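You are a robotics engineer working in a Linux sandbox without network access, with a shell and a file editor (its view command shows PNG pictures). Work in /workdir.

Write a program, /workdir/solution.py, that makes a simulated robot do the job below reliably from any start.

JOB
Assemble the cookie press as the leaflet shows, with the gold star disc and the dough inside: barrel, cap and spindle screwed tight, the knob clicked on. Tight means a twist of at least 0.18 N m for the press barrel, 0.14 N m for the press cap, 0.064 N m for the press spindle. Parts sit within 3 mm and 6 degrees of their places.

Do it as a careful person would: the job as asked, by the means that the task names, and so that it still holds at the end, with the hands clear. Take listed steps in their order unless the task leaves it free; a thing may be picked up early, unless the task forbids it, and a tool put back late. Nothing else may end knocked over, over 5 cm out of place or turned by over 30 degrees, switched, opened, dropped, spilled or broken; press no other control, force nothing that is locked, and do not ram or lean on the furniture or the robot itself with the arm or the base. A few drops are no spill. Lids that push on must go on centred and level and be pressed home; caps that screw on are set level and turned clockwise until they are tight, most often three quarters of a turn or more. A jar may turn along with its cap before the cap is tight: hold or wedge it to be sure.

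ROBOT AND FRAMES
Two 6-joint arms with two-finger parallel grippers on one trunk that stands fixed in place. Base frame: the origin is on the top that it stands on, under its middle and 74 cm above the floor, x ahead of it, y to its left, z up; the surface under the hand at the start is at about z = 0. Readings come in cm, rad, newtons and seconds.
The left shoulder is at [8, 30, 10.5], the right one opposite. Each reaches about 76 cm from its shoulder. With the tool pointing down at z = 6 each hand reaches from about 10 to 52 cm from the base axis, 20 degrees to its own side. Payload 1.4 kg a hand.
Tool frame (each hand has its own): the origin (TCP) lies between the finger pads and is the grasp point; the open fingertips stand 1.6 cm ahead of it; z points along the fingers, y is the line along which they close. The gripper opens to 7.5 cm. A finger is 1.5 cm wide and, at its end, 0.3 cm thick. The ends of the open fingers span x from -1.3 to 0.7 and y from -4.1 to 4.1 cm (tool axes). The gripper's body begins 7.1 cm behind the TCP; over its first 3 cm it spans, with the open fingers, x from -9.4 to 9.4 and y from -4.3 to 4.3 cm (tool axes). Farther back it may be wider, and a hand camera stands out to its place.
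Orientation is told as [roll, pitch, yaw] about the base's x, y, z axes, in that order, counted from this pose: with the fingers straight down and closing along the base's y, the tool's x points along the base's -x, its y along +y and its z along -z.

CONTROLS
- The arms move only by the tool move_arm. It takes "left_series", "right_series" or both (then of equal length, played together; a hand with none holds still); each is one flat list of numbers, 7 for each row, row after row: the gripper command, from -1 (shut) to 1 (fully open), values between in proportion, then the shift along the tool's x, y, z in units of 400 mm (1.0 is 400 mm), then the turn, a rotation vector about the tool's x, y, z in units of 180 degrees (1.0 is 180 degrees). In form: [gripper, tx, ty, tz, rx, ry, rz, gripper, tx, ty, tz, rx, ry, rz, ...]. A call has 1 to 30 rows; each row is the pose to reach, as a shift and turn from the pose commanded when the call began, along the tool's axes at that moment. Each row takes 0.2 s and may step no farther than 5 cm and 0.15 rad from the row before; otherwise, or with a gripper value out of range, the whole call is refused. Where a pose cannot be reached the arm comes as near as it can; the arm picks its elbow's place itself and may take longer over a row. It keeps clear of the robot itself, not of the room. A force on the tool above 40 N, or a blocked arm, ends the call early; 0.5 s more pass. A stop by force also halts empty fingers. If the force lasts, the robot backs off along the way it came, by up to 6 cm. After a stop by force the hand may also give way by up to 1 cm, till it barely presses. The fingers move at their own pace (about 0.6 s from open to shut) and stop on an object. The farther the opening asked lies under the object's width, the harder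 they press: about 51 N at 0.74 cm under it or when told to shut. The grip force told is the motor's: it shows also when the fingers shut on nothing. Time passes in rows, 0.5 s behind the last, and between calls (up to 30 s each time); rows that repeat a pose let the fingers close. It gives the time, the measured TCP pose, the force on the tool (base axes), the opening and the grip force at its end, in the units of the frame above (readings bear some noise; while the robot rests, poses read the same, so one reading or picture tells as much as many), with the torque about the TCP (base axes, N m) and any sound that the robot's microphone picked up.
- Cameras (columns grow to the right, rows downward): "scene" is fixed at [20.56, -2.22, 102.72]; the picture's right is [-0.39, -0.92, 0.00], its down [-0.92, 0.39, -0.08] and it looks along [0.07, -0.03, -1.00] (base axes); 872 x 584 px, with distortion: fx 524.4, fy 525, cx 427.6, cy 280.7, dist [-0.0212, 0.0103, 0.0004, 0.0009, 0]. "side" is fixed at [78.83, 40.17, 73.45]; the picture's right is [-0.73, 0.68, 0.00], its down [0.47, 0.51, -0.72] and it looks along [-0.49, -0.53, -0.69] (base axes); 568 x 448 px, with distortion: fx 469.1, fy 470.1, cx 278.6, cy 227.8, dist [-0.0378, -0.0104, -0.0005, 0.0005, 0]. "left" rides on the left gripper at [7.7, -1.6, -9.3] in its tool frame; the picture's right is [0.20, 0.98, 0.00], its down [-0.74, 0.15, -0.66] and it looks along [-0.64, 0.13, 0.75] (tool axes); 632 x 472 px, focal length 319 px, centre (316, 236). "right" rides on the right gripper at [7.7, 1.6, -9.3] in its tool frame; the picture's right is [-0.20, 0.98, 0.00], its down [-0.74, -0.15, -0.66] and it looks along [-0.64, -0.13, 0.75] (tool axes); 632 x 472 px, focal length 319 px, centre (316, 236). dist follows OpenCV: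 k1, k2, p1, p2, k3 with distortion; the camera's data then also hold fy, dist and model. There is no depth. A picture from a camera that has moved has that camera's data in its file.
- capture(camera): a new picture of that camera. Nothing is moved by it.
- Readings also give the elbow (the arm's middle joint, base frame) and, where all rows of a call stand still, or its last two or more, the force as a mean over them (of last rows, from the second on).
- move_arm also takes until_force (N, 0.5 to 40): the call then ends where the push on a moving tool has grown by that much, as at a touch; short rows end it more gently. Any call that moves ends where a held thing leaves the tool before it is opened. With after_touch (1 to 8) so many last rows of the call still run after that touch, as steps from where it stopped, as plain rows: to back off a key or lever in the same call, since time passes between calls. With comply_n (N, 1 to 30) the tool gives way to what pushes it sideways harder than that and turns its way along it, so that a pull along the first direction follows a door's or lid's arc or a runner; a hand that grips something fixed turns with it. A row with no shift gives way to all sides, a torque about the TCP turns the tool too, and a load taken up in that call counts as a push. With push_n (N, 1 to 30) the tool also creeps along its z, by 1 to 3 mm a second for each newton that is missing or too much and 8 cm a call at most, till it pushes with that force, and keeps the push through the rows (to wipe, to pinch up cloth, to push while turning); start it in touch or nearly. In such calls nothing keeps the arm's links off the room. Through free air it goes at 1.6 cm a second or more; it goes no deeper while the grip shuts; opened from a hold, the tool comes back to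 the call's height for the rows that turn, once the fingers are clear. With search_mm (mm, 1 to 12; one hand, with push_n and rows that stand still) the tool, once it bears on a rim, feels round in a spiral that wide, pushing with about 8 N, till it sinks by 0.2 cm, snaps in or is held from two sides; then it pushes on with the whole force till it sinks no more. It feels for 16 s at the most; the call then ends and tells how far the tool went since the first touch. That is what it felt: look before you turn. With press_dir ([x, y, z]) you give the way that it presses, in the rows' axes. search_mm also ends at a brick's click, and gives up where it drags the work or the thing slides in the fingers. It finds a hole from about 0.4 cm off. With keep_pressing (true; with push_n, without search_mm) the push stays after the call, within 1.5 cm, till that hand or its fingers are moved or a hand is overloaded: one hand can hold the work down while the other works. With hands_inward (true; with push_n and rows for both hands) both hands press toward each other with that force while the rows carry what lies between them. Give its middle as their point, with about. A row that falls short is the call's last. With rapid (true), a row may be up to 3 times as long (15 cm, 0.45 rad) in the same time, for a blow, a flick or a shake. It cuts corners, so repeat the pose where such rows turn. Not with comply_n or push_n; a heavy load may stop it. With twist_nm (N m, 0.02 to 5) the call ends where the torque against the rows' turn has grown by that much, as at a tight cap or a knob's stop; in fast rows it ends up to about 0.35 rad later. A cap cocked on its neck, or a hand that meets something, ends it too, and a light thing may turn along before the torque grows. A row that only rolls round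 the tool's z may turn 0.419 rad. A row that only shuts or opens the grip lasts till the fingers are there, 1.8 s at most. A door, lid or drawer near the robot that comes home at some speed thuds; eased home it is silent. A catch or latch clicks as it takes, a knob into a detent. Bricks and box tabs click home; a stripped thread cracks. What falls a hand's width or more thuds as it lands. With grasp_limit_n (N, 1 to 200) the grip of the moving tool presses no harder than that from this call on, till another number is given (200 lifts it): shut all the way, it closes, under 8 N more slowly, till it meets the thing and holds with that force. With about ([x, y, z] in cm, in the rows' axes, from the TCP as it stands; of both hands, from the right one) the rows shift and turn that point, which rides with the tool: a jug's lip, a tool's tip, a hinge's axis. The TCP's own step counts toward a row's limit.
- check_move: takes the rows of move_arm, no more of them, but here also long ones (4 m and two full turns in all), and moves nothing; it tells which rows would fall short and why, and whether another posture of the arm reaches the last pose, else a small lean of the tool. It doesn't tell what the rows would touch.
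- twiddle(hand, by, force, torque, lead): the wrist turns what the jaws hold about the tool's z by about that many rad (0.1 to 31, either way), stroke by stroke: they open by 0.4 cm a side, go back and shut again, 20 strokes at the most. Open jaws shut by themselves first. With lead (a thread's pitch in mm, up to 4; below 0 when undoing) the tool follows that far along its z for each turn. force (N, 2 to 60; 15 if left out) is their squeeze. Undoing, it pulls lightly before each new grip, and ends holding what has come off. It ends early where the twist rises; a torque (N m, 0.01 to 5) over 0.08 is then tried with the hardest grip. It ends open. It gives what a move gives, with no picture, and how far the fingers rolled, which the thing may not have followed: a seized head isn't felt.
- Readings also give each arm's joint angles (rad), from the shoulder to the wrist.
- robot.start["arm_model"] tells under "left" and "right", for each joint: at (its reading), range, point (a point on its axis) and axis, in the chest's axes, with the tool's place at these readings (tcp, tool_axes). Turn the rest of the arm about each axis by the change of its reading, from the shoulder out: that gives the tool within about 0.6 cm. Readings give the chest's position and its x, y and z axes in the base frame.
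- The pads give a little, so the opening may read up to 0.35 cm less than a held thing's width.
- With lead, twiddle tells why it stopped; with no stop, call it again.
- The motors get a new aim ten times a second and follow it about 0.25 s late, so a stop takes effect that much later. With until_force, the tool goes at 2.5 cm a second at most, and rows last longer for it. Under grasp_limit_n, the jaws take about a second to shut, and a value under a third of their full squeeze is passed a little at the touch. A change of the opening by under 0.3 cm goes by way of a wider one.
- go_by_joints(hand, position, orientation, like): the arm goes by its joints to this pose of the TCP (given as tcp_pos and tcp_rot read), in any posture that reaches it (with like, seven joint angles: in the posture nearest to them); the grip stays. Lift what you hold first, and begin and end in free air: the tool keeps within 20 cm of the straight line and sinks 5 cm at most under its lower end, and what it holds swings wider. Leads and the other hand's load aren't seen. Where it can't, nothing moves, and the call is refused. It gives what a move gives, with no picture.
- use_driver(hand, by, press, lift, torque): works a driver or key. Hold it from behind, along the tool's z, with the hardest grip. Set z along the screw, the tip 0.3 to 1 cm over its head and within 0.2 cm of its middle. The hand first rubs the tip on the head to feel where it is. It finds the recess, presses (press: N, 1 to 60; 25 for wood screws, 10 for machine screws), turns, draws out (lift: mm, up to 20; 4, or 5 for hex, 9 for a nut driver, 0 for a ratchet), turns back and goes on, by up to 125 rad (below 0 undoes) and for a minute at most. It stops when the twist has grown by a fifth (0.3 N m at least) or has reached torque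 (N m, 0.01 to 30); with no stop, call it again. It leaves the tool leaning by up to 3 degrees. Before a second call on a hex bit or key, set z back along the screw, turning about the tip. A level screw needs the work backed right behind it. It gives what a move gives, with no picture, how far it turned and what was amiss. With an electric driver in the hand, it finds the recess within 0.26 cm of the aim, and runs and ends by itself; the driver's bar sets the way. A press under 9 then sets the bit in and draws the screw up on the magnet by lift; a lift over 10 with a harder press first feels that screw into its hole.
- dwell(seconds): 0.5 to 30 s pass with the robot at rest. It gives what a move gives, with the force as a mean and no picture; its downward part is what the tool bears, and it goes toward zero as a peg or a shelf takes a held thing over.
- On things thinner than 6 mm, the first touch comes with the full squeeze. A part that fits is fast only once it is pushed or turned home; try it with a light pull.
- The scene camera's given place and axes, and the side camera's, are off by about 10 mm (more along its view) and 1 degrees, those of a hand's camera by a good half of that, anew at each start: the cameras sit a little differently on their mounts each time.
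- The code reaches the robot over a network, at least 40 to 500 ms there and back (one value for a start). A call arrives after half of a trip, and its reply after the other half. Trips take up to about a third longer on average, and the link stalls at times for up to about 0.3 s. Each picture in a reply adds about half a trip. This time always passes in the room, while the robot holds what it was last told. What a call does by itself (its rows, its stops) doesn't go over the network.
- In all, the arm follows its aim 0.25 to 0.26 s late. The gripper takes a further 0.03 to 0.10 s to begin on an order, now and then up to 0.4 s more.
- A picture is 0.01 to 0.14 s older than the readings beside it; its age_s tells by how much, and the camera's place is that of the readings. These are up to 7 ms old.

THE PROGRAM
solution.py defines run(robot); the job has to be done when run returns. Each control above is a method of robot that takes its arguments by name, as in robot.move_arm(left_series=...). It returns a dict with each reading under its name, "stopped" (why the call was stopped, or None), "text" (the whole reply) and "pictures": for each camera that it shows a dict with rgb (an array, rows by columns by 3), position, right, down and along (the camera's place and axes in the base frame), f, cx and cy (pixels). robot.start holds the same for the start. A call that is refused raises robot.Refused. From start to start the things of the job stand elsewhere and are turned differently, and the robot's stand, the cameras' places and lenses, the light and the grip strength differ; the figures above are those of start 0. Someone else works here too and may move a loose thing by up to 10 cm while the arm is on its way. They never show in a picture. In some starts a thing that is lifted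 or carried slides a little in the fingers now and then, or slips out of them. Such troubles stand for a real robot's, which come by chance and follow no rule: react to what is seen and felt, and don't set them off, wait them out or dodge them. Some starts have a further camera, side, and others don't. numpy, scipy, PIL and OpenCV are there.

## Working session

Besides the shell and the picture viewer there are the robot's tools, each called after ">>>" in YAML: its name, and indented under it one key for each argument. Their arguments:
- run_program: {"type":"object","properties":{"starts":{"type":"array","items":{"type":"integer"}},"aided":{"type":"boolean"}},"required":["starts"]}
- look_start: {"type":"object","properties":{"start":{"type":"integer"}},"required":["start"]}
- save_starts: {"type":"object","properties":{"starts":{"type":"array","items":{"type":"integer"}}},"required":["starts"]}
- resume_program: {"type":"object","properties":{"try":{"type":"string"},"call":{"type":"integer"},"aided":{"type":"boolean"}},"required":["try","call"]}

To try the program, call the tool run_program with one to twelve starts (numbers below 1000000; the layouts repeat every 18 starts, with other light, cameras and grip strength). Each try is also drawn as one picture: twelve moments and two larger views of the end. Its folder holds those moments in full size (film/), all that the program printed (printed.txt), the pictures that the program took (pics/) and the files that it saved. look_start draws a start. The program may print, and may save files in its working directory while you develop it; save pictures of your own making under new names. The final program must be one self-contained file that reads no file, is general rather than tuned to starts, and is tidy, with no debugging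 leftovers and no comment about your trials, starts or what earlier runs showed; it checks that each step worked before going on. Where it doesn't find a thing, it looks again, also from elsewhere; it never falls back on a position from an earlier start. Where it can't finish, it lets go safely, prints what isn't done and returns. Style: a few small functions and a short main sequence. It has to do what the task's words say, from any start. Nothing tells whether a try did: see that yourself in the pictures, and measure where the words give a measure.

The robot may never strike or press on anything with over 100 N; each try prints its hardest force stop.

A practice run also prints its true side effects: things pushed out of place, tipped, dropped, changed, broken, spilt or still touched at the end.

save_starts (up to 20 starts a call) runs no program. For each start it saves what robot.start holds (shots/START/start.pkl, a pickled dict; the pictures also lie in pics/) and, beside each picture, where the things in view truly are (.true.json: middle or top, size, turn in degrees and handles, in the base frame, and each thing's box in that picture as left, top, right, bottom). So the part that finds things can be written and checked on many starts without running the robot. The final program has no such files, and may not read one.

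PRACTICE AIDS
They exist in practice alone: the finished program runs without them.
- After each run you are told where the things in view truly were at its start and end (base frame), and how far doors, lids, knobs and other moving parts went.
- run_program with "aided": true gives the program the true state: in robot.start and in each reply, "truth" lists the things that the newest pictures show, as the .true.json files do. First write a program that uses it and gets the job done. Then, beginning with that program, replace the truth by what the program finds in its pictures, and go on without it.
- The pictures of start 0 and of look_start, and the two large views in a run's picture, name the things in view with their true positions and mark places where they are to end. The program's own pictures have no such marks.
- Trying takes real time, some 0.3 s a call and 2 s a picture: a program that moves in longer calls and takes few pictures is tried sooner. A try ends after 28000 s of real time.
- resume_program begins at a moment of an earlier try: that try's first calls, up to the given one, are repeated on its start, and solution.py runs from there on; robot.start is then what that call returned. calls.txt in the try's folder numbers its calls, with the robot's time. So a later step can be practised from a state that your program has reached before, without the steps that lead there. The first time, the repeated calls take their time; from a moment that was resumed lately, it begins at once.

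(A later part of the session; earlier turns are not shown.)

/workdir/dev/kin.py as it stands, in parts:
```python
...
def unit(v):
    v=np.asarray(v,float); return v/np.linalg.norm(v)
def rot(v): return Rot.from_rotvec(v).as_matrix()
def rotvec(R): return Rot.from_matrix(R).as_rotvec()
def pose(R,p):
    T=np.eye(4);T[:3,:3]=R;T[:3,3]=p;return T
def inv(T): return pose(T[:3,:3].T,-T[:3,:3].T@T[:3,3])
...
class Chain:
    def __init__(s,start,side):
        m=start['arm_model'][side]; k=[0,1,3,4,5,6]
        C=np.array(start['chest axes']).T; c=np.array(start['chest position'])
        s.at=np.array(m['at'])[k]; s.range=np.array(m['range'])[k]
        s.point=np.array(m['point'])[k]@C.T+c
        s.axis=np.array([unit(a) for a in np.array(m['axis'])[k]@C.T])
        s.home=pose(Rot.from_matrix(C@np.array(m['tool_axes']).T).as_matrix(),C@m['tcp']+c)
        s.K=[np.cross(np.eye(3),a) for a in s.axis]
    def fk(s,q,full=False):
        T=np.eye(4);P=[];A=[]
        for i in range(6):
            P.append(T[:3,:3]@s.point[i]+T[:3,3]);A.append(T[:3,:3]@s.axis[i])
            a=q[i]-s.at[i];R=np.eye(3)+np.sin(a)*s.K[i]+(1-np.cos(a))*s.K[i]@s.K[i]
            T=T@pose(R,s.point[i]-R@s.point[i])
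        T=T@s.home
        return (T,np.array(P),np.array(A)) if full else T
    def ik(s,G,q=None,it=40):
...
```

>>> run_program:
  starts: [0]
  aided: true

```text
start 0: the program ran to its end; ended at 53 s after 43 calls; force stops 0; side effects: none; picture: runs/002_start0/film.png
truly, at the start (base frame, cm): press foot ring middle [22.1, -13.2, 1.7], turned -160.0 degrees; star disc middle [30.5, 13.2, 2.8], turned -90.0 degrees; sealing ring middle [38.5, 11.7, 2.8], turned -90.0 degrees; dough roll middle [36.0, -18.3, 5.2], turned 89.0 degrees; press piston middle [47.1, -3.3, 2.8], turned -122.0 degrees; press barrel middle [46.6, 6.0, 6.7], turned -138.0 degrees; press cap middle [47.3, -13.4, 2.7], turned -4.0 degrees; press spindle middle [46.3, -25.1, 2.1], turned -44.0 degrees; press knob middle [32.6, -3.3, 2.6], turned 131.0 degrees; slit disc middle [30.5, 21.2, 2.8], turned -90.0 degrees; cookie press board middle [43.0, -1.8, 2.1], turned -90.0 degrees; leaflet middle [71.0, -4.3, 13.3], turned -91.0 degrees
truly, at the end (base frame, cm): press foot ring middle [22.1, -13.2, 1.7], turned -160.0 degrees; star disc middle [30.5, 13.2, 2.8], turned -90.0 degrees; sealing ring middle [38.5, 11.7, 2.8], turned -90.0 degrees; dough roll middle [36.0, -18.3, 5.2], turned 89.0 degrees; press piston middle [47.1, -3.3, 2.8], turned -122.0 degrees; press barrel middle [46.6, 6.0, 6.7], turned -138.0 degrees; press cap middle [47.3, -13.4, 2.7], turned -4.0 degrees; press spindle middle [46.3, -25.1, 2.1], turned -44.0 degrees; press knob middle [35.0, -12.4, 2.6], turned 130.0 degrees; slit disc middle [30.5, 21.2, 2.8], turned -90.0 degrees; cookie press board middle [43.0, -1.8, 2.1], turned -90.0 degrees
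, 5.84] [-0.054, -0.067, 0.803] [0.5, 1.6, -0.1] None [] 0.78
(array([0.77564915, 0.32281178, 1.79210355, 1.52543582, 1.53457936,
       0.06641663]), np.float64(0.010454182549279434))
go right [ 19. -16.   9.] [0.  0.5 0.7] -> [14.94, -16.9, 6.47] [-0.079, 0.41, 0.773] [-1.5, -0.7, 0.0] None [] 1.17
(array([0.81357649, 0.38010065, 1.50943647, 1.25198803, 1.57080082,
       0.11356667]), np.float64(0.28390196702376413))
go right [28. -6.  9.] [0.  0.  0.7] -> [22.63, -6.31, 7.53] [-0.056, -0.066, 0.8] [-0.7, 0.7, 0.5] None [] 0.86
(array([1.02010929, 0.87490159, 0.67074355, 1.59588836, 1.57080623,
       0.02010399]), np.float64(-0.059998361811854695))
go right [28.  6. 10.] [0. 0. 1.] -> [21.58, 5.87, 8.72] [-0.073, -0.066, 1.093] [-2.2, -5.0, -1.0] None [] 1.35
(array([ 0.93535276,  1.00504462,  0.42468337,  1.71153127,  1.57081575,
       -0.5646821 ]), np.float64(-0.17564126505111233))
go right [34.  4. 10.] [0.  0.  1.5] -> [27.41, 4.67, 9.24] [-0.103, -0.019, 1.597] [-1.7, -3.3, -0.8] None [] 0.81
(array([0.67369351, 0.7451732 , 0.73741517, 1.65896463, 1.57080535,
       0.37368917]), np.float64(-0.12307462777390543))
go right [36. -4. 14.] [0.  0.  0.3] -> [30.3, -2.97, 12.83] [-0.037, -0.098, 0.415] [3.0, 3.8, 1.6] None [] 2.12
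(array([ 0.71258732,  0.64799019,  0.43843084,  1.75612181,  1.54499493,
       -0.08352953]), np.float64(-0.2202318124147029))
go right [36. -4. 24.] [ 0.  -0.3  0.8] -> [29.48, -3.34, 22.42] [-0.082, -0.347, 0.91] [0.3, -0.5, -1.1] None [] 1.32
(array([ 0.47413975, -0.20869881,  1.52523158,  1.53992526,  1.47605611,
       -0.31224636]), np.float64(-0.004035262030334774))
go right [ 25. -20.  24.] [ 0.  -0.3  0.8] -> [20.11, -20.15, 22.16] [-0.089, -0.375, 0.925] [-0.1, 1.1, 0.9] None [] 1.09
(array([ 0.31330557,  0.08977786,  1.65028692,  1.59671139,  1.21940618,
       -0.52145995]), np.float64(-0.06082138712632035))
go right [ 25. -20.  16.] [0.4 0.  0.8] -> [20.94, -20.2, 14.28] [0.309, -0.087, 0.907] [-1.9, 1.1, 0.5] None [] 0.93
(array([ 0.79253355, -0.0888623 ,  1.82332995,  1.40386829,  1.97082524,
       -0.0081361 ]), np.float64(0.13202171035544685))
go right [ 25. -20.  16.] [-0.4  0.   0.8] -> [20.49, -20.31, 14.35] [-0.462, -0.072, 0.906] [0.9, -0.5, 1.0] None [] 1.58
(array([ 0.6842139 , -0.1826285 ,  1.85135019,  1.47281753,  1.57078658,
       -1.31579102]), np.float64(0.06307246836022129))
go right [ 25. -20.  16.] [0. 0. 2.] -> [20.67, -20.26, 13.82] [-0.093, 0.053, 2.096] [-0.2, -0.5, -1.6] None [] 1.38
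```

```bash
cd /workdir; ls runs runs/002_start0 runs/002_start0/pics | head -40; cut -c1-700 runs/002_start0/printed.txt | grep -v -e "^(array" -e "^   " -e left_ -e chest| head -50; head -8 runs/002_start0/calls.txt | cut -c1-300
```

```text
runs:
002_start0

runs/002_start0:
calls.txt
film
film.png
log.pkl
pics
printed.txt
solution.py

runs/002_start0/pics:
000_left.json
000_left.png
000_right.json
000_right.png
000_scene.json
000_scene.png
000_side.json
000_side.png
004_right.json
004_right.png
007_right.json
007_right.png
009_right.json
009_right.png
011_right.json
011_right.png
014_right.json
014_right.png
016_right.json
016_right.png
018_right.json
018_right.png
021_right.json
021_right.png
023_right.json
023_right.png
025_right.json
['Refused', 'start']
clock: 2.4
right_tcp_pos: [34.91, -28.01, 17.0]
right_tcp_rot: [0.009, -0.19, 0.002]
right_wrist_force: [3.7, -0.6, 1.4]
right_wrist_torque: [0.05, 0.03, 0.04]
right_width: 7.49
right_gripper_force: 0.0
right_joint angles: [0.061, 0.073, 0.0, 1.553, 1.325, 1.573, 0.058]
right_elbow: [9.84, -29.86, 36.73]
{'stopped': None, 'text': 'right hand would fall short: row 1 (row 1: joint 4 at its end (1 is at the shoulder); short by 14.6 cm and 0.0 rad; no clear posture reaches the last pose from here)', 'right hand would fall short': 'row 1 (row 1: joint 4 at its end (1 is at the shoulder); short by 14.6 cm and 0.0 rad; no clear posture reaches the last pose from here)', 'truth': [{'name': 'press foot ring', 'centre': [22.1, -13.2, 1.7], 'size': [7.4, 7.4, 3.4], 'yaw': -160.0, 'tilt': 0, 'foot_top_z': [0.0, 3.4]}, {'name': 'star disc', 'centre': [30.5, 13.2, 2.8], 'size': [4.9, 4.9, 0.4], 'yaw': -90.0, 'tilt': 0, 'foot_top_z': [2.6, 3.0]}, {'name': 'sealing ring', 'centre': [38.5, 11.7, 2.8], 'size'
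taken ['stopped', 'text', 'taken', 'truth', 'pictures']
go right [ 42. -12.  24.] [ 0.  -0.5  0.4] -> [41.77, -12.02, 23.99] [0.014, -0.504, 0.386] [-1.8, -0.8, -1.7] None [] 1.31
clock: 5.7
right_tcp_pos: [41.77, -12.02, 23.99]
right_tcp_rot: [0.014, -0.504, 0.386]
right_wrist_force: [-1.8, -0.8, -1.7]
right_wrist_torque: [0.03, 0.02, -0.01]
right_width: 7.49
right_gripper_force: 0.1
right_joint angles: [0.468, 0.298, 0.0, 1.042, 1.295, 1.595, 0.072]
right_elbow: [14.86, -25.65, 35.63]
right joints allow a turn about the tool's z of: [2.094, -2.094]
go right [54. -6. 22.] [ 0.  -0.5  0.2] -> [50.45, -7.9, 24.77] [0.037, -0.644, 0.288] [-2.4, -2.2, -3.0] None [] 0.89
go right [ 42. -14.  16.] [ 0.  -0.1  0. ] -> [36.82, -18.21, 16.02] [-0.021, -0.061, 0.11] [4.5, 2.1, 3.0] None [] 1.07
go right [ 44. -14.  11.] [0. 0. 0.] -> [38.61, -18.14, 12.09] [-0.009, -0.007, 0.101] [-3.5, -0.4, -0.6] None [] 1.03
go right [ 42. -26.  13.] [0.  0.2 0. ] -> [39.4, -24.25, 12.7] [-0.007, 0.043, 0.103] [-3.0, 0.5, -1.6] None [] 0.72
go right [ 44. -26.   7.] [ 0.   0.  -0.6] -> [40.81, -24.08, 6.69] [0.051, -0.067, -0.492] [2.7, 0.1, 0.2] None [] 1.51
go right [ 40. -26.  15.] [0. 0. 0.] -> [36.18, -24.81, 13.89] [0.009, -0.082, 0.088] [0.7, 0.2, -1.8] None [] 0.89
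go right [ 25. -14.  15.] [0.  0.  0.7] -> [19.9, -14.12, 13.06] [-0.054, -0.068, 0.799] [3.4, 1.9, 1.9] None [] 0.99
go right [ 21. -14.   8.] [0.  0.  0.7] -> [16.67, -14.63, 5.84] [-0.054, -0.067, 0.803] [0.5, 1.6, -0.1] None [] 0.78
go right [ 19. -16.   9.] [0.  0.5 0.7] -> [14.94, -16.9, 6.47] [-0.079, 0.41, 0.773] [-1.5, -0.7, 0.0] None [] 1.17
go right [28. -6.  9.] [0.  0.  0.7] -> [22.63, -6.31, 7.53] [-0.056, -0.066, 0.8] [-0.7, 0.7, 0.5] None [] 0.86
go right [28.  6. 10.] [0. 0. 1.] -> [21.58, 5.87, 8.72] [-0.073, -0.066, 1.093] [-2.2, -5.0, -1.0] None [] 1.35
go right [34.  4. 10.] [0.  0.  1.5] -> [27.41, 4.67, 9.24] [-0.103, -0.019, 1.597] [-1.7, -3.3, -0.8] None [] 0.81
go right [36. -4. 14.] [0.  0.  0.3] -> [30.3, -2.97, 12.83] [-0.037, -0.098, 0.415] [3.0, 3.8, 1.6] None [] 2.12
go right [36. -4. 24.] [ 0.  -0.3  0.8] -> [29.48, -3.34, 22.42] [-0.082, -0.347, 0.91] [0.3, -0.5, -1.1] None [] 1.32
go right [ 25. -20.  24.] [ 0.  -0.3  0.8] -> [20.11, -20.15, 22.16] [-0.089, -0.375, 0.925] [-0.1, 1.1, 0.9] None [] 1.09
go right [ 25. -20.  16.] [0.4 0.  0.8] -> [20.94, -20.2, 14.28] [0.309, -0.087, 0.907] [-1.9, 1.1, 0.5] None [] 0.93
go right [ 25. -20.  16.] [-0.4  0.   0.8] -> [20.49, -20.31, 14.35] [-0.462, -0.072, 0.906] [0.9, -0.5, 1.0] None [] 1.58
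go right [ 25. -20.  16.] [0. 0. 2.] -> [20.67, -20.26, 13.82] [-0.093, 0.053, 2.096] [-0.2, -0.5, -1.6] None [] 1.38
1 1.1 s go_by_joints
2 2.4 s go_by_joints
3 2.8 s check_move
4 3.1 s capture
5 5.7 s move_arm
6 6.0 s capture
7 7.6 s move_arm
8 7.9 s capture
```

```bash
cd /workdir; cat > dev/mont.py <<'EOF'
import sys,cv2,numpy as np,glob,os
def mont(ims,out,cols=3,scale=1.0,labels=None):
    h=max(i.shape[0] for i in ims);w=max(i.shape[1] for i in ims);T=[]
    for k,i in enumerate(ims):
        t=np.zeros((h,w,3),np.uint8);t[:i.shape[0],:i.shape[1]]=i
        t=cv2.resize(t,None,fx=scale,fy=scale,interpolation=cv2.INTER_AREA if scale<1 else cv2.INTER_CUBIC)
        if labels: cv2.putText(t,str(labels[k]),(3,13),0,0.45,(0,0,0),3);cv2.putText(t,str(labels[k]),(3,13),0,0.45,(0,255,0),1)
        T.append(t)
    while len(T)%cols:T.append(T[0]*0)
    cv2.imwrite(out,np.vstack([np.hstack(T[i:i+cols]) for i in range(0,len(T),cols)]))
if __name__=='__main__':
    fs=sys.argv[3:]
    mont([cv2.imread(f) for f in fs],'/workdir/v/m.png',int(sys.argv[1]),float(sys.argv[2]),[os.path.basename(f)[:-4] for f in fs])
EOF
python3 dev/mont.py 4 0.7 $(ls runs/002_start0/pics/*_right.png | tail -n +2 | head -16)
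```

```text
(no output)
```

View /workdir/v/m.png

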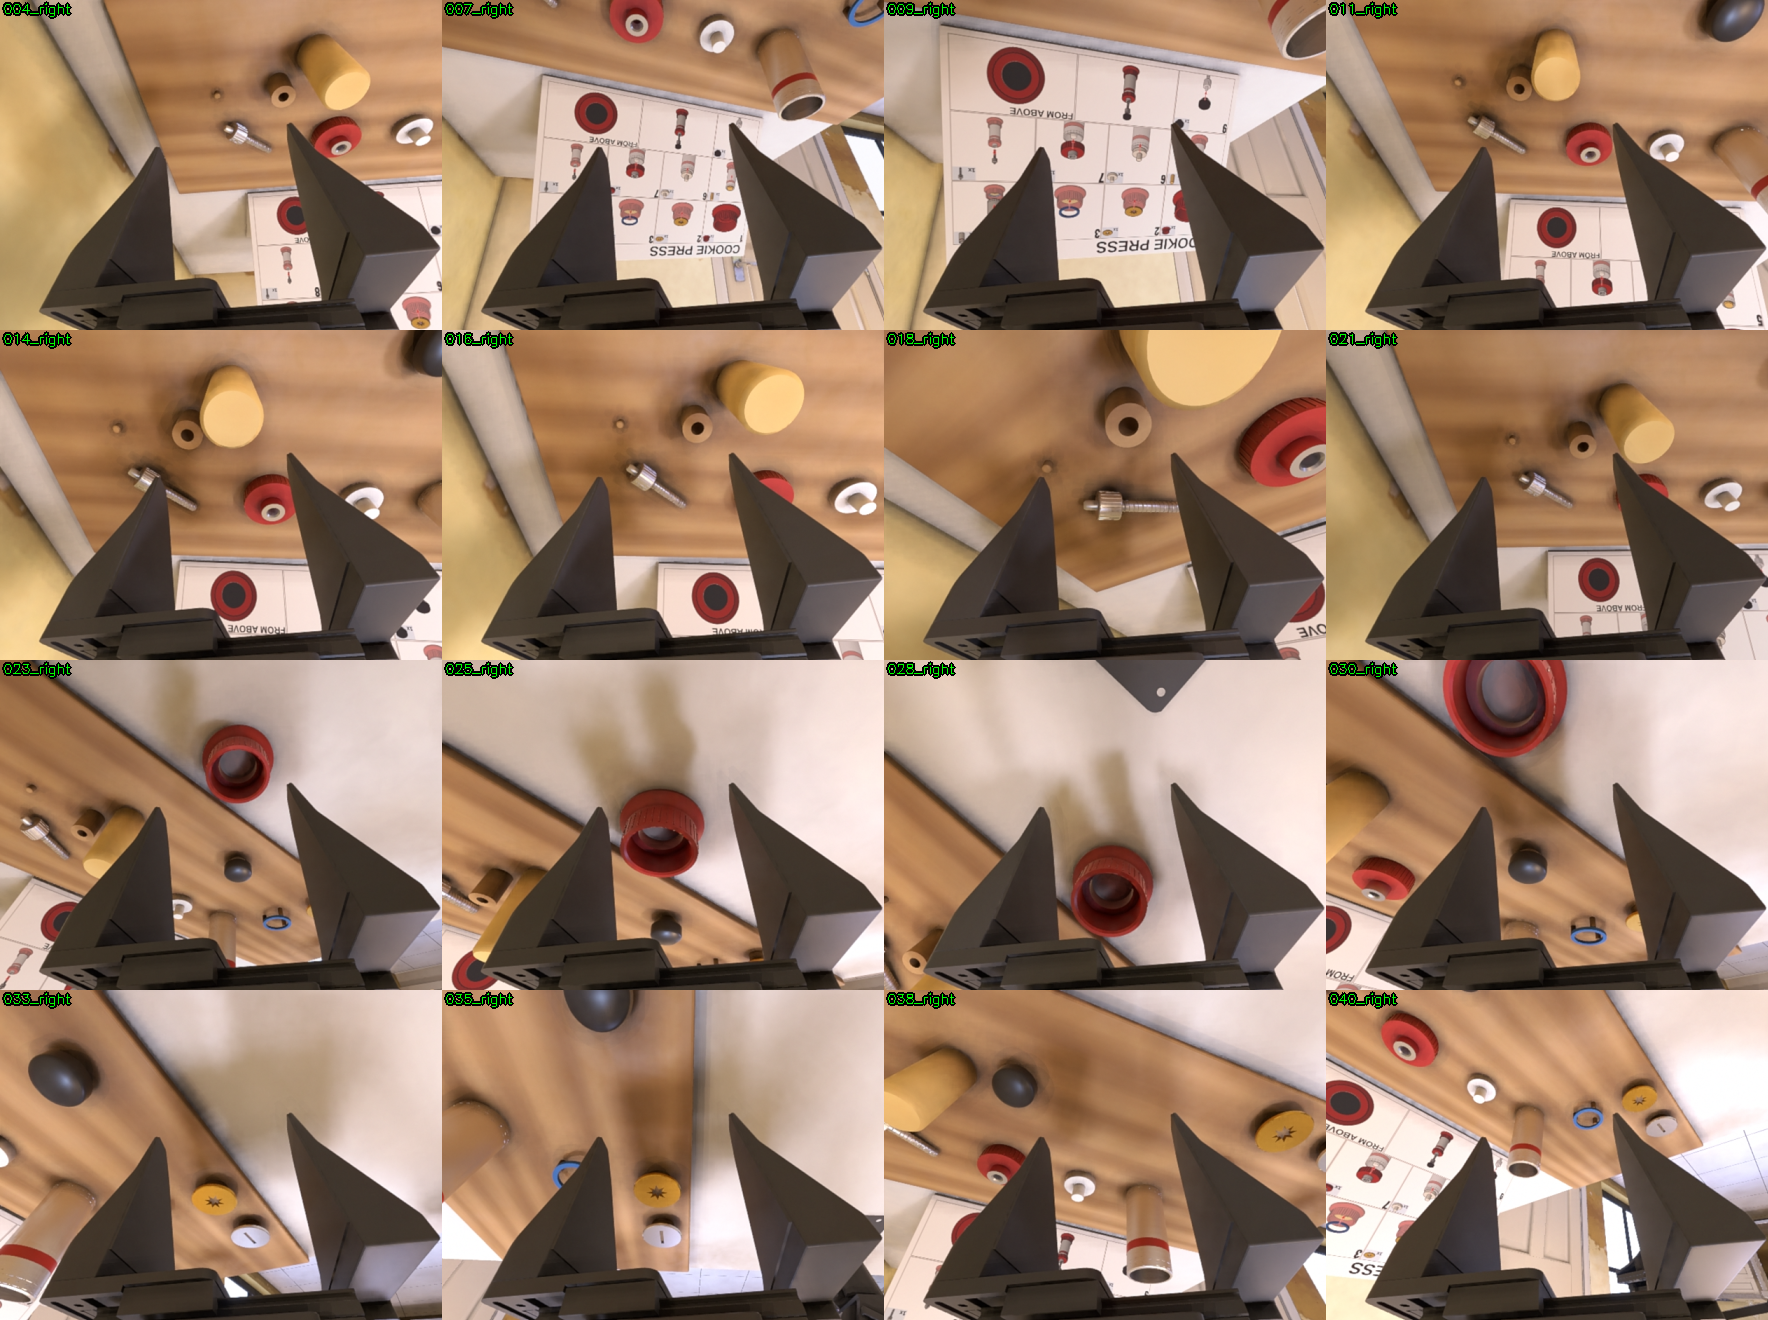

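```bash
cd /workdir; python3 -c "
import cv2,numpy as np
P='runs/002_start0/pics/'
a=cv2.imread(P+'009_right.png')[30:380,70:520][::-1,::-1]
a=cv2.resize(a,None,fx=2,fy=2,interpolation=cv2.INTER_CUBIC)
b=cv2.imread('shots/13/pics/000_scene.png')
M=cv2.getRotationMatrix2D((190,150),-33,2.1);M[:,2]+=(260,200)
b=cv2.warpAffine(b,M,(900,700),flags=cv2.INTER_CUBIC)
def crop(f,x,y,r): return cv2.resize(cv2.getRectSubPix(cv2.imread(P+f),(2*r,2*r),(x,y)),(450,450),interpolation=cv2.INTER_CUBIC)
c=np.hstack([crop('018_right.png',355,250,80),crop('030_right.png',255,70,100),crop('018_right.png',570,160,70),crop('025_right.png',315,248,75)])
cv2.imwrite('v/m.png',np.vstack([np.hstack([a,b]),c]))
"
```

```text
(no output)
```

View /workdir/v/m.png

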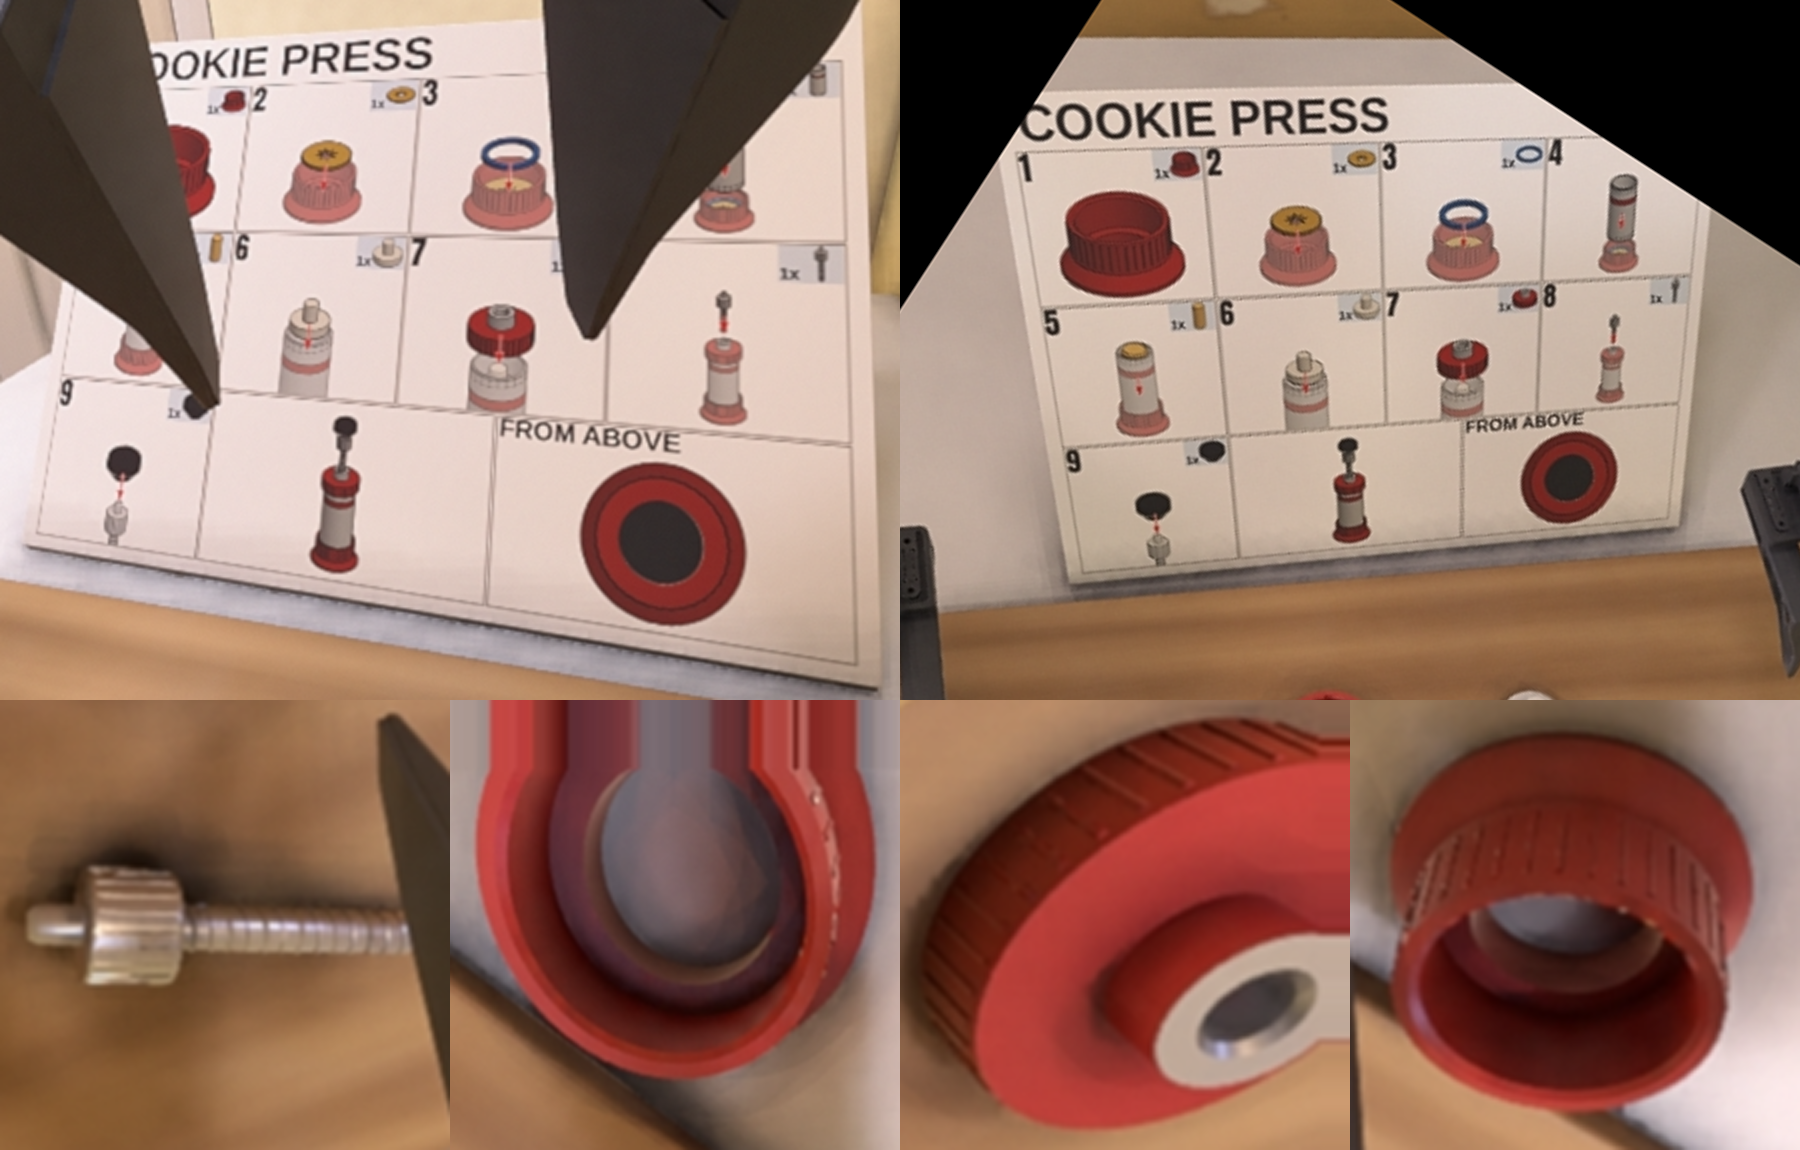

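```bash
cd /workdir/dev; cat > vis.py <<'EOF'
from kin import *
import cv2
SH={
'foot':[(1.85,0),(3.7,0),(3.7,0.4),(3.0,0.9),(3.0,3.4),(2.55,3.4),(2.55,0.8),(1.85,0.8),(1.85,0)],
'cap':[(2.55,0),(2.95,0),(2.95,1.8),(1.2,1.8),(1.2,3.0),(0.62,3.0),(0.62,1.5)],
'piston':[(0,0),(2.1,0),(2.1,0.9),(0.8,0.9),(0.8,3.1),(0,3.1)],
'spindle':[(0,0),(0.5,0),(0.5,5.6),(1.12,5.6),(1.12,7.4),(0.4,7.4),(0.4,8.5),(0,8.5)],
'dough':[(0,0),(1.65,0),(1.85,0.3),(1.85,7.7),(1.65,8),(0,8)],
'barrel':[(2.2,0),(2.45,0),(2.45,8),(2.45,9),(2.45,11),(2.2,11),(2.2,0)],
'disc':[(0,0),(2.45,0),(2.45,0.4),(0,0.4)],
'slit':[(0,0),(2.45,0),(2.45,0.4),(0,0.4)],
'seal':[(1.85,0),(2.45,0),(2.45,0.4),(1.85,0.4),(1.85,0)],
'knob':[(0,0),(1.2,0),(1.7,0.5),(1.9,1.2),(1.8,2.0),(1.2,2.6),(0,2.8)],
}
NAMES={'press foot ring':'foot','star disc':'disc','sealing ring':'seal','dough roll':'dough','press piston':'piston','press barrel':'barrel','press cap':'cap','press spindle':'spindle','press knob':'knob','slit disc':'slit'}
def frame(axis):
    z=unit(axis);x=unit(np.cross([0.3,0.5,0.1] if abs(z@[.5,.85,.17])<.9 else [1,0,0],z));return np.c_[x,np.cross(z,x),z]
def truth_poses(tr):
    o={}
    for t in tr:
        if t['name'] in NAMES:
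            a,y=np.radians([t['tilt'],t['yaw']]);ax=np.array([np.sin(a)*np.cos(y),np.sin(a)*np.sin(y),np.cos(a)])
            o[NAMES[t['name']]]=pose(frame(ax),np.array(t['centre'])-ax*t['size'][2]/2)
            if t['tilt']==0:o[NAMES[t['name']]][2,3]=t['foot_top_z'][0]
    return o
def hidden(prof,P,c,eps=0.12):
    d=c-P;d/=np.linalg.norm(d,axis=1)[:,None]
    r0,z0=prof[:-1].T;dr,dz=np.diff(prof,axis=0).T
    t0=(z0-P[:,2:])/d[:,2:];t1=dz/d[:,2:]
    ax,ay=P[:,:1]+t0*d[:,:1],P[:,1:2]+t0*d[:,1:2];bx,by=t1*d[:,:1],t1*d[:,1:2]
    A=bx*bx+by*by-dr*dr+1e-12;B=ax*bx+ay*by-r0*dr;D=B*B-A*(ax*ax+ay*ay-r0*r0)
    h=np.zeros(len(P),bool)
    for sg in(1,-1):
        s=(-B+sg*np.sqrt(np.abs(D)))/A
        h|=((D>0)&(s>=0)&(s<=1)&(t0+s*t1>eps)).any(1)
    return h
def outline(prof,c,step=0.25,smooth=False):
    """rows: segment idx, s, theta, is_circle"""
    prof=np.array(prof,float);rows=[]
    rho,phi=np.hypot(*c[:2]),np.arctan2(c[1],c[0])
    dd=np.diff(prof,axis=0)
    for i,(r,z) in enumerate(prof[:-1]):
        dr,dz=dd[i]
        if r>0:
            th=np.linspace(0,2*np.pi,int(2*np.pi*r/step)+4,endpoint=False)
            if smooth:
                f=lambda d:d[1]*(rho*np.cos(th-phi)-r)-d[0]*(c[2]-z)
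                th=th[f(dd[i])*f(dd[i-1])<0]
            rows+=[(i,0,t,1) for t in th]
        if abs(dz)>1e-6:
            k=(r+dr*(c[2]-z)/dz)/rho
            if abs(k)<1:
                n=int(np.hypot(dr,dz)/step)+1
                rows+=[(i,(j+.5)/n,phi+sg*np.arccos(k),0) for sg in(1,-1) for j in range(n)]
    rows=np.array(rows);P,_=pts(prof,rows)
    return rows[~hidden(prof,P,c)]
def pts(prof,rows):
    prof=np.array(prof,float);i=rows[:,0].astype(int);d=prof[i+1]-prof[i];rz=prof[i]+rows[:,1:2]*d;c,s=np.cos(rows[:,2]),np.sin(rows[:,2])
    return np.c_[rz[:,0]*c,rz[:,0]*s,rz[:,1]],np.where(rows[:,3:]>0,np.c_[-s,c,0*c],np.c_[d[:,0]*c,d[:,0]*s,d[:,1]])
def app(T,P): return P@T[:3,:3].T+T[:3,3]
def campose(p): return pose(Rot.from_matrix(np.c_[p['right'],p['down'],p['along']]).as_matrix(),p['position'])
def proj(p,X):
    x=X[:,:2]/np.maximum(X[:,2:],0.5)
    if 'dist' in p:
        k1,k2,p1,p2,k3=p['dist'];r=np.minimum((x*x).sum(1,keepdims=True),2)
        x=x*(1+k1*r+k2*r*r+k3*r**3+2*(x@[[p2],[p1]]))+r*[p2,p1]
    return x*[p['f'],p.get('fy',p['f'])]+[p['cx']-0.5,p['cy']-0.5]
def normals(p,T,P,Tn):
    u=proj(p,app(T,P));t=proj(p,app(T,P+0.01*Tn))-u;t/=np.linalg.norm(t,axis=1)[:,None]+1e-12
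    return u,t[:,::-1]*[1,-1]
def sample(im,xy): return cv2.remap(im,xy[...,0].astype('f4'),xy[...,1].astype('f4'),cv2.INTER_LINEAR,borderMode=cv2.BORDER_REPLICATE)
def prep(rgb): return cv2.GaussianBlur(np.log(rgb.astype('f4')+30),(0,0),0.6)
def edges(im,u,n,sig):
    s=np.arange(-int(2.5*sig+2),int(2.5*sig+2)+.1,0.5)
    v=sample(im,u[:,None]+s[None,:,None]*n[:,None]);g=np.linalg.norm(v[:,2:]-v[:,:-2],axis=2);s=s[1:-1]
    g=cv2.blur(g,(3,1))
    pk=(g[:,1:-1]>=g[:,:-2])&(g[:,1:-1]>g[:,2:]);sc=pk*(g[:,1:-1]/(g[:,1:-1]+0.08))*np.exp(-s[1:-1]**2/2/sig**2)
    k=sc.argmax(1)+1;i=np.arange(len(u));a,b,c=g[i,k-1],g[i,k],g[i,k+1]
    return s[k]+0.5*np.clip((a-c)/(2*(a-2*b+c)-1e-9),-.5,.5),(sc.max(1)>0)*b*b/(b*b+0.05**2)
def draw(img,u,col=(0,255,0),k=1):
    for x,y in u:
        if abs(x)<3000 and abs(y)<3000: cv2.circle(img,(int(round((x+.5)*k-.5)),int(round((y+.5)*k-.5))),0 if k<2 else 1,col,-1)
EOF
cat > a1.py <<'EOF'
from vis import *
from mont import mont
import pickle
LOG=pickle.load(open('../runs/002_start0/log.pkl','rb'))
ims=[]
for cam,cmd,rd,r in LOG[:16]:
    p=r['pictures'][cam];C=campose(p);img=p['rgb'][...,::-1].copy()
    for n,T in truth_poses(r['truth']).items():
        M=inv(C)@T;rows=outline(SH[n],inv(M)[:3,3],0.1,n=='knob');P,Tn=pts(SH[n],rows)
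        draw(img,proj(p,app(M,P)))
    ims.append(img[:330])
mont([ims[i] for i in(0,3,6,8,11,12,13,14,15)],'../v/m.png',3,0.8)
EOF
python3 a1.py
```

```text
(no output)
```

View /workdir/v/m.png

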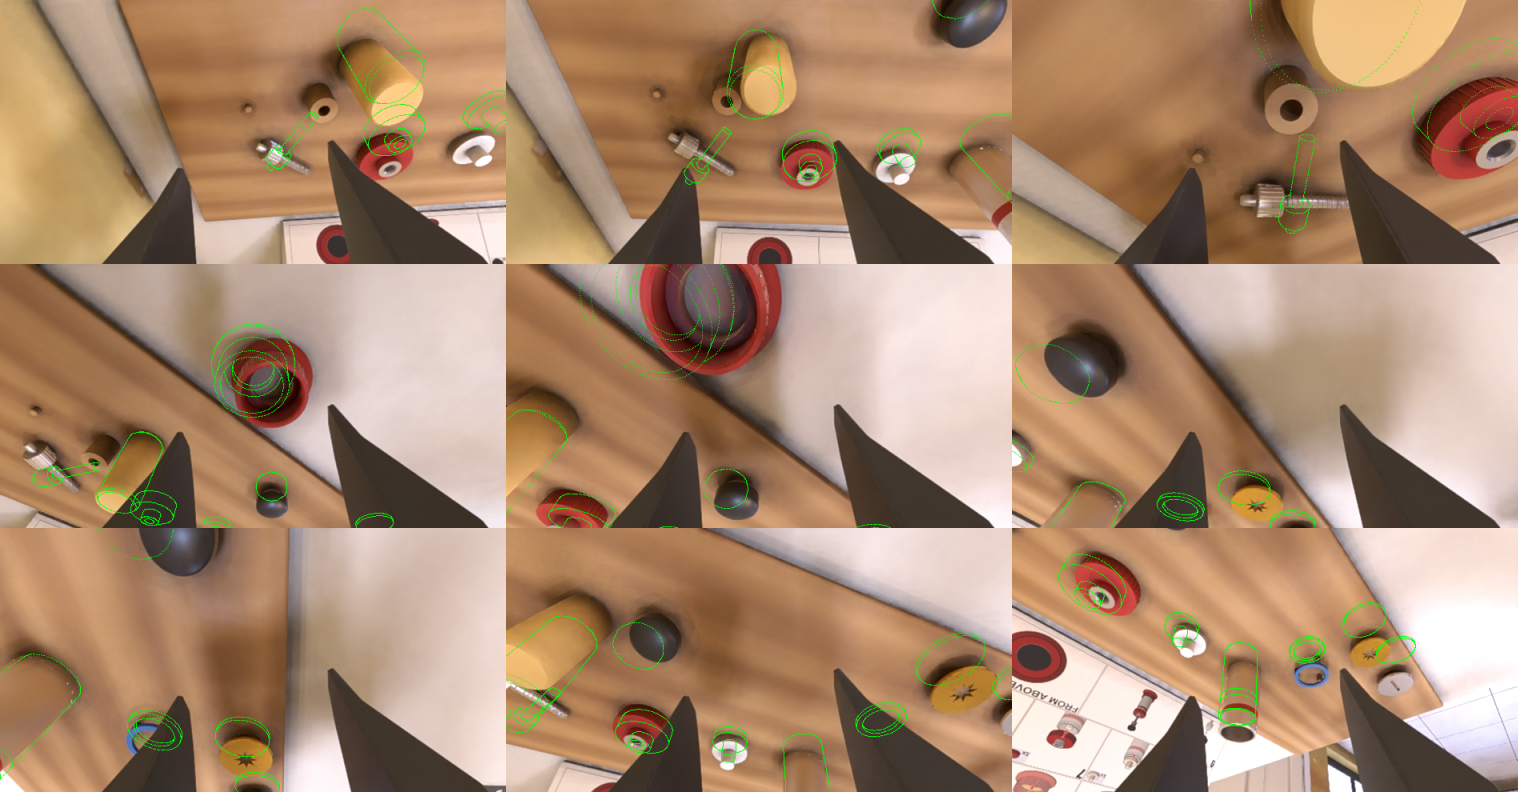

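```bash
cd /workdir/dev; sed -i "s/a,y=np.radians(\[t\['tilt'\],t\['yaw'\]\])/a,y=np.radians([t['tilt'],t['yaw']-90])/" vis.py
cat > camfit.py <<'EOF'
from vis import *
def finger_mask(rgbs):
    m=np.percentile(np.array([r.max(2) for r in rgbs]),85,axis=0)
    m=(m<0.62*np.median(m[:100])).astype('u1');m[:130]=0
    m=np.maximum.accumulate(cv2.morphologyEx(m,cv2.MORPH_OPEN,np.ones((3,3))),0)
    return cv2.dilate(m,np.ones((9,9)))
def world_pts(p,C,parts,mask,step=0.25):
    Ps=[];Ts=[];N=[]
    for n,T in parts.items():
        M=inv(C)@T
        if M[2,3]<2: continue
        rows=outline(SH[n],inv(M)[:3,3],step,n=='knob');P,Tn=pts(SH[n],rows);Ps.append(app(T,P));Ts.append(Tn@T[:3,:3].T);N+=[(n,r) for r in rows]
    P,Tn=np.vstack(Ps),np.vstack(Ts);return P,Tn,N
def ok(u,mask):
    h,w=mask.shape;i=np.round(u).astype(int);g=(i[:,0]>2)&(i[:,0]<w-3)&(i[:,1]>2)&(i[:,1]<h-3)
    g[g]=mask[i[g,1],i[g,0]]==0;return g
def twist(d): return pose(rot(d[3:]),d[:3])
def refine(p,im,C0,C,parts,mask,sigs=(6,6,4,4,3,3,2,2,1.5,1,1)):
    for k,sig in enumerate(sigs):
        if k%3==0:P0,T0,_=world_pts(p,C,parts,mask)
        u,n=normals(p,inv(C),P0,T0);g=ok(u,mask);P,u,n=P0[g],u[g],n[g]
        if g.sum()<20:return C,0,np.eye(6)
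        r,w=edges(im,u,n,sig);w=w/(1+(r/(0.6*sig))**2)
        J=np.array([((proj(p,app(inv(C@twist(e*1e-4)),P))-u)*n).sum(1)/1e-4 for e in np.eye(6)]).T
        D=inv(C0)@C;x=np.r_[D[:3,3],rotvec(D[:3,:3])];L=np.diag(1/np.array([1,1,1,.07,.07,.07])**2)*sig**2*3
        H=J.T@(w[:,None]*J)+L
        C=C@twist(np.linalg.solve(H,J.T@(w*r)-L@x))
    return C,w.sum()/(len(w)+30),np.linalg.inv(H)
def camfit(p,parts,mask):
    im=prep(p['rgb']);C0=campose(p);P,Tn,_=world_pts(p,C0,parts,mask,0.4)
    gx,gy=cv2.Sobel(im,-1,1,0)/8,cv2.Sobel(im,-1,0,1)/8;O=[]
    for a in np.arange(8)*np.pi/8:
        g=np.linalg.norm(gx*np.cos(a)+gy*np.sin(a),axis=2)-np.linalg.norm(-gx*np.sin(a)+gy*np.cos(a),axis=2);g=np.maximum(g,0)*(1-mask)
        O.append(cv2.GaussianBlur(cv2.dilate(g*g/(g*g+0.05**2),np.ones((5,5))),(0,0),2))
    O=np.array(O);c=[]
    for a in np.arange(-.2,.201,.016):
        for b in np.arange(-.2,.201,.016):
          for z in(-.05,0,.05):
            C=C0@twist([0,0,0,a,b,z]);u,n=normals(p,inv(C),P,Tn);g=ok(u,mask);i=np.round(u[g]).astype(int);o=np.round(np.arctan2(n[g,1],n[g,0])/np.pi*8).astype(int)%8
            c.append((O[o,i[:,1],i[:,0]].sum()/(g.sum()+30),a,b,z))
    c.sort(reverse=True);seen=[];best=(C0,-1,None)
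    for s,a,b,z in c:
        if any(np.hypot(a-x,b-y)<0.03 for x,y in seen):continue
        seen.append((a,b));r=refine(p,im,C0,C0@twist([0,0,0,a,b,z]),parts,mask)
        if r[1]>best[1]:best=r
        if len(seen)>3:break
    return best
EOF
cat > a2.py <<'EOF'
from camfit import *
from mont import mont
import pickle
np.set_printoptions(precision=2,suppress=True,linewidth=200,sign=' ',floatmode='fixed')
LOG=pickle.load(open('../runs/002_start0/log.pkl','rb'))[:-1]
ch=Chain(pickle.load(open('../shots/0/start.pkl','rb')),'right')
mask=finger_mask([l[3]['pictures']['right']['rgb'] for l in LOG])
ims=[]
for cam,cmd,rd,r in LOG:
    p=r['pictures'][cam];img=p['rgb'][...,::-1].copy();parts=truth_poses(r['truth'])
    C,s,cov=camfit(p,parts,mask)
    P,_,_=world_pts(p,C,parts,mask,0.2);draw(img,proj(p,app(inv(C),P)));ims.append(img[:330])
    q=np.delete(rd['right_joint angles'],2);T=ch.fk(q);Tt=C@inv(campose(p))@T
    print('%.2f'%s,q,'dp',Tt[:3,3]-T[:3,3],'dr',np.degrees(rotvec(Tt[:3,:3]@T[:3,:3].T)),'dq',np.degrees(ch.ik(Tt,q)[0]-q),'sd %.2f'%np.degrees(np.sqrt(np.trace(cov[3:,3:]))))
mont([ims[i] for i in(0,3,6,8,11,12,13,14,15)],'../v/m.png',3,0.8)
EOF
time python3 a2.py
```

```text
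0.47 [ 0.06  0.07  1.55  1.32  1.57  0.06] dp [ 0.17 -0.34 -0.29] dr [-0.37  4.51  6.37] dq [-0.21  4.51 -4.24  4.29 -0.89 -6.52] sd 0.11
0.29 [ 0.47  0.30  1.04  1.29  1.59  0.07] dp [ 2.00 -2.83  1.58] dr [  1.18  -7.38 -10.40] dq [-3.05 -4.77  5.09 -7.13  5.70  5.10] sd 1.87
0.06 [ 0.47  0.74  0.35  1.41  1.65  0.15] dp [-0.84 -0.08 -1.69] dr [-4.32  4.14  1.92] dq [ 0.88  2.50 -1.85  4.47  1.01 -1.97] sd 2.82
0.27 [ 0.35  0.36  1.25  1.48  1.61  0.24] dp [-0.08  0.06  0.44] dr [-1.95  2.73  3.86] dq [ 0.93  3.54 -5.53  5.10  0.78 -2.96] sd 0.17
0.25 [ 0.33  0.46  1.27  1.41  1.58  0.22] dp [-0.32  0.11  0.08] dr [-2.75  2.47  3.79] dq [ 1.51  2.83 -3.79  4.16  1.82 -2.24] sd 0.16
0.26 [ 0.16  0.48  1.23  1.48  1.57  0.06] dp [ 0.11 -0.05  0.02] dr [-0.29  2.83  5.79] dq [ 0.64  3.28 -4.35  3.88  0.16 -5.16] sd 0.16
0.23 [ 0.10  0.39  1.58  1.09  1.57  0.59] dp [-0.18  0.14 -0.37] dr [-1.20  3.30  3.13] dq [ 0.85  3.26 -3.57  3.71  0.72 -2.33] sd 0.15
0.41 [ 0.16  0.23  1.51  1.33  1.57  0.07] dp [ 0.31 -0.50 -0.18] dr [-0.17  4.40  6.32] dq [-0.47  4.78 -5.11  4.77 -0.81 -6.77] sd 0.12
0.23 [ 0.88 -0.13  1.91  1.29  1.63  0.08] dp [ 0.16 -1.10  0.08] dr [-3.48  0.88 -3.13] dq [-1.35  1.49 -0.99  2.86  1.64  1.73] sd 0.13
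0.28 [ 0.98 -0.18  2.25  1.02  1.64  0.18] dp [ 0.60 -0.84 -0.33] dr [-0.94  0.47 -4.91] dq [-3.21  0.57  0.46  0.12  0.24  1.70] sd 0.15
0.32 [ 0.94  0.16  2.05  1.35  1.58  0.15] dp [ 0.25 -0.47 -0.14] dr [ 1.52 -1.36 -2.43] dq [-1.93 -2.30  1.85 -1.58 -0.04  0.53] sd 0.27
0.21 [ 0.97  0.20  1.80  1.09  1.64  0.17] dp [-0.42 -0.26 -0.41] dr [-5.04  1.26  1.56] dq [ 1.44  3.70 -2.83  4.01  1.75 -0.15] sd 0.10
0.23 [ 1.18  0.59  1.19  1.29  1.65  0.09] dp [ 0.23 -0.18 -0.52] dr [-3.36  0.10  2.50] dq [ 0.31  3.14 -3.38  3.20  1.09 -2.24] sd 0.22
0.25 [ 1.10  0.64  1.11  1.32  1.65 -0.50] dp [ 0.71 -0.54 -0.93] dr [-4.60 -0.58  3.73] dq [ 0.10  3.05 -2.06  2.47  2.46 -3.74] sd 0.28
0.25 [ 0.82  0.45  1.25  1.37  1.64  0.41] dp [ 0.19 -0.53 -0.46] dr [-1.87 -0.41  3.35] dq [ 0.20  0.34  0.65 -0.15  1.35 -3.25] sd 0.12
0.27 [ 0.89  0.24  1.15  1.40  1.65 -0.02] dp [ 0.17 -0.08 -1.00] dr [-4.90  0.41  1.71] dq [ 1.01  3.37 -2.29  2.85  2.39 -1.53] sd 0.24
0.34 [ 0.66 -0.47  1.79  1.44  1.56 -0.24] dp [-0.60 -0.32 -0.07] dr [-5.05  2.21  4.47] dq [ 2.83  2.71 -1.87  4.06  1.80 -2.39] sd 0.11
0.31 [ 0.41 -0.15  1.92  1.45  1.26 -0.52] dp [-0.23 -0.36  0.34] dr [-0.47  2.06  4.85] dq [ 0.28  2.01 -1.89  3.44  0.09 -4.82] sd 0.12
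0.21 [ 1.00 -0.28  2.05  1.35  2.04  0.11] dp [-0.81 -0.36 -1.03] dr [-4.71  2.36  2.24] dq [ 2.27  2.32  1.81  1.15  0.43  0.04] sd 0.14
0.31 [ 0.90 -0.40  2.10  1.37  1.66 -1.20] dp [ 0.38 -0.88 -0.77] dr [-1.72  0.26  5.99] dq [-1.92 -1.33  2.73 -0.60  0.42 -7.98] sd 0.12
real	0m18.529s
user	0m18.243s
sys	0m0.468s
```

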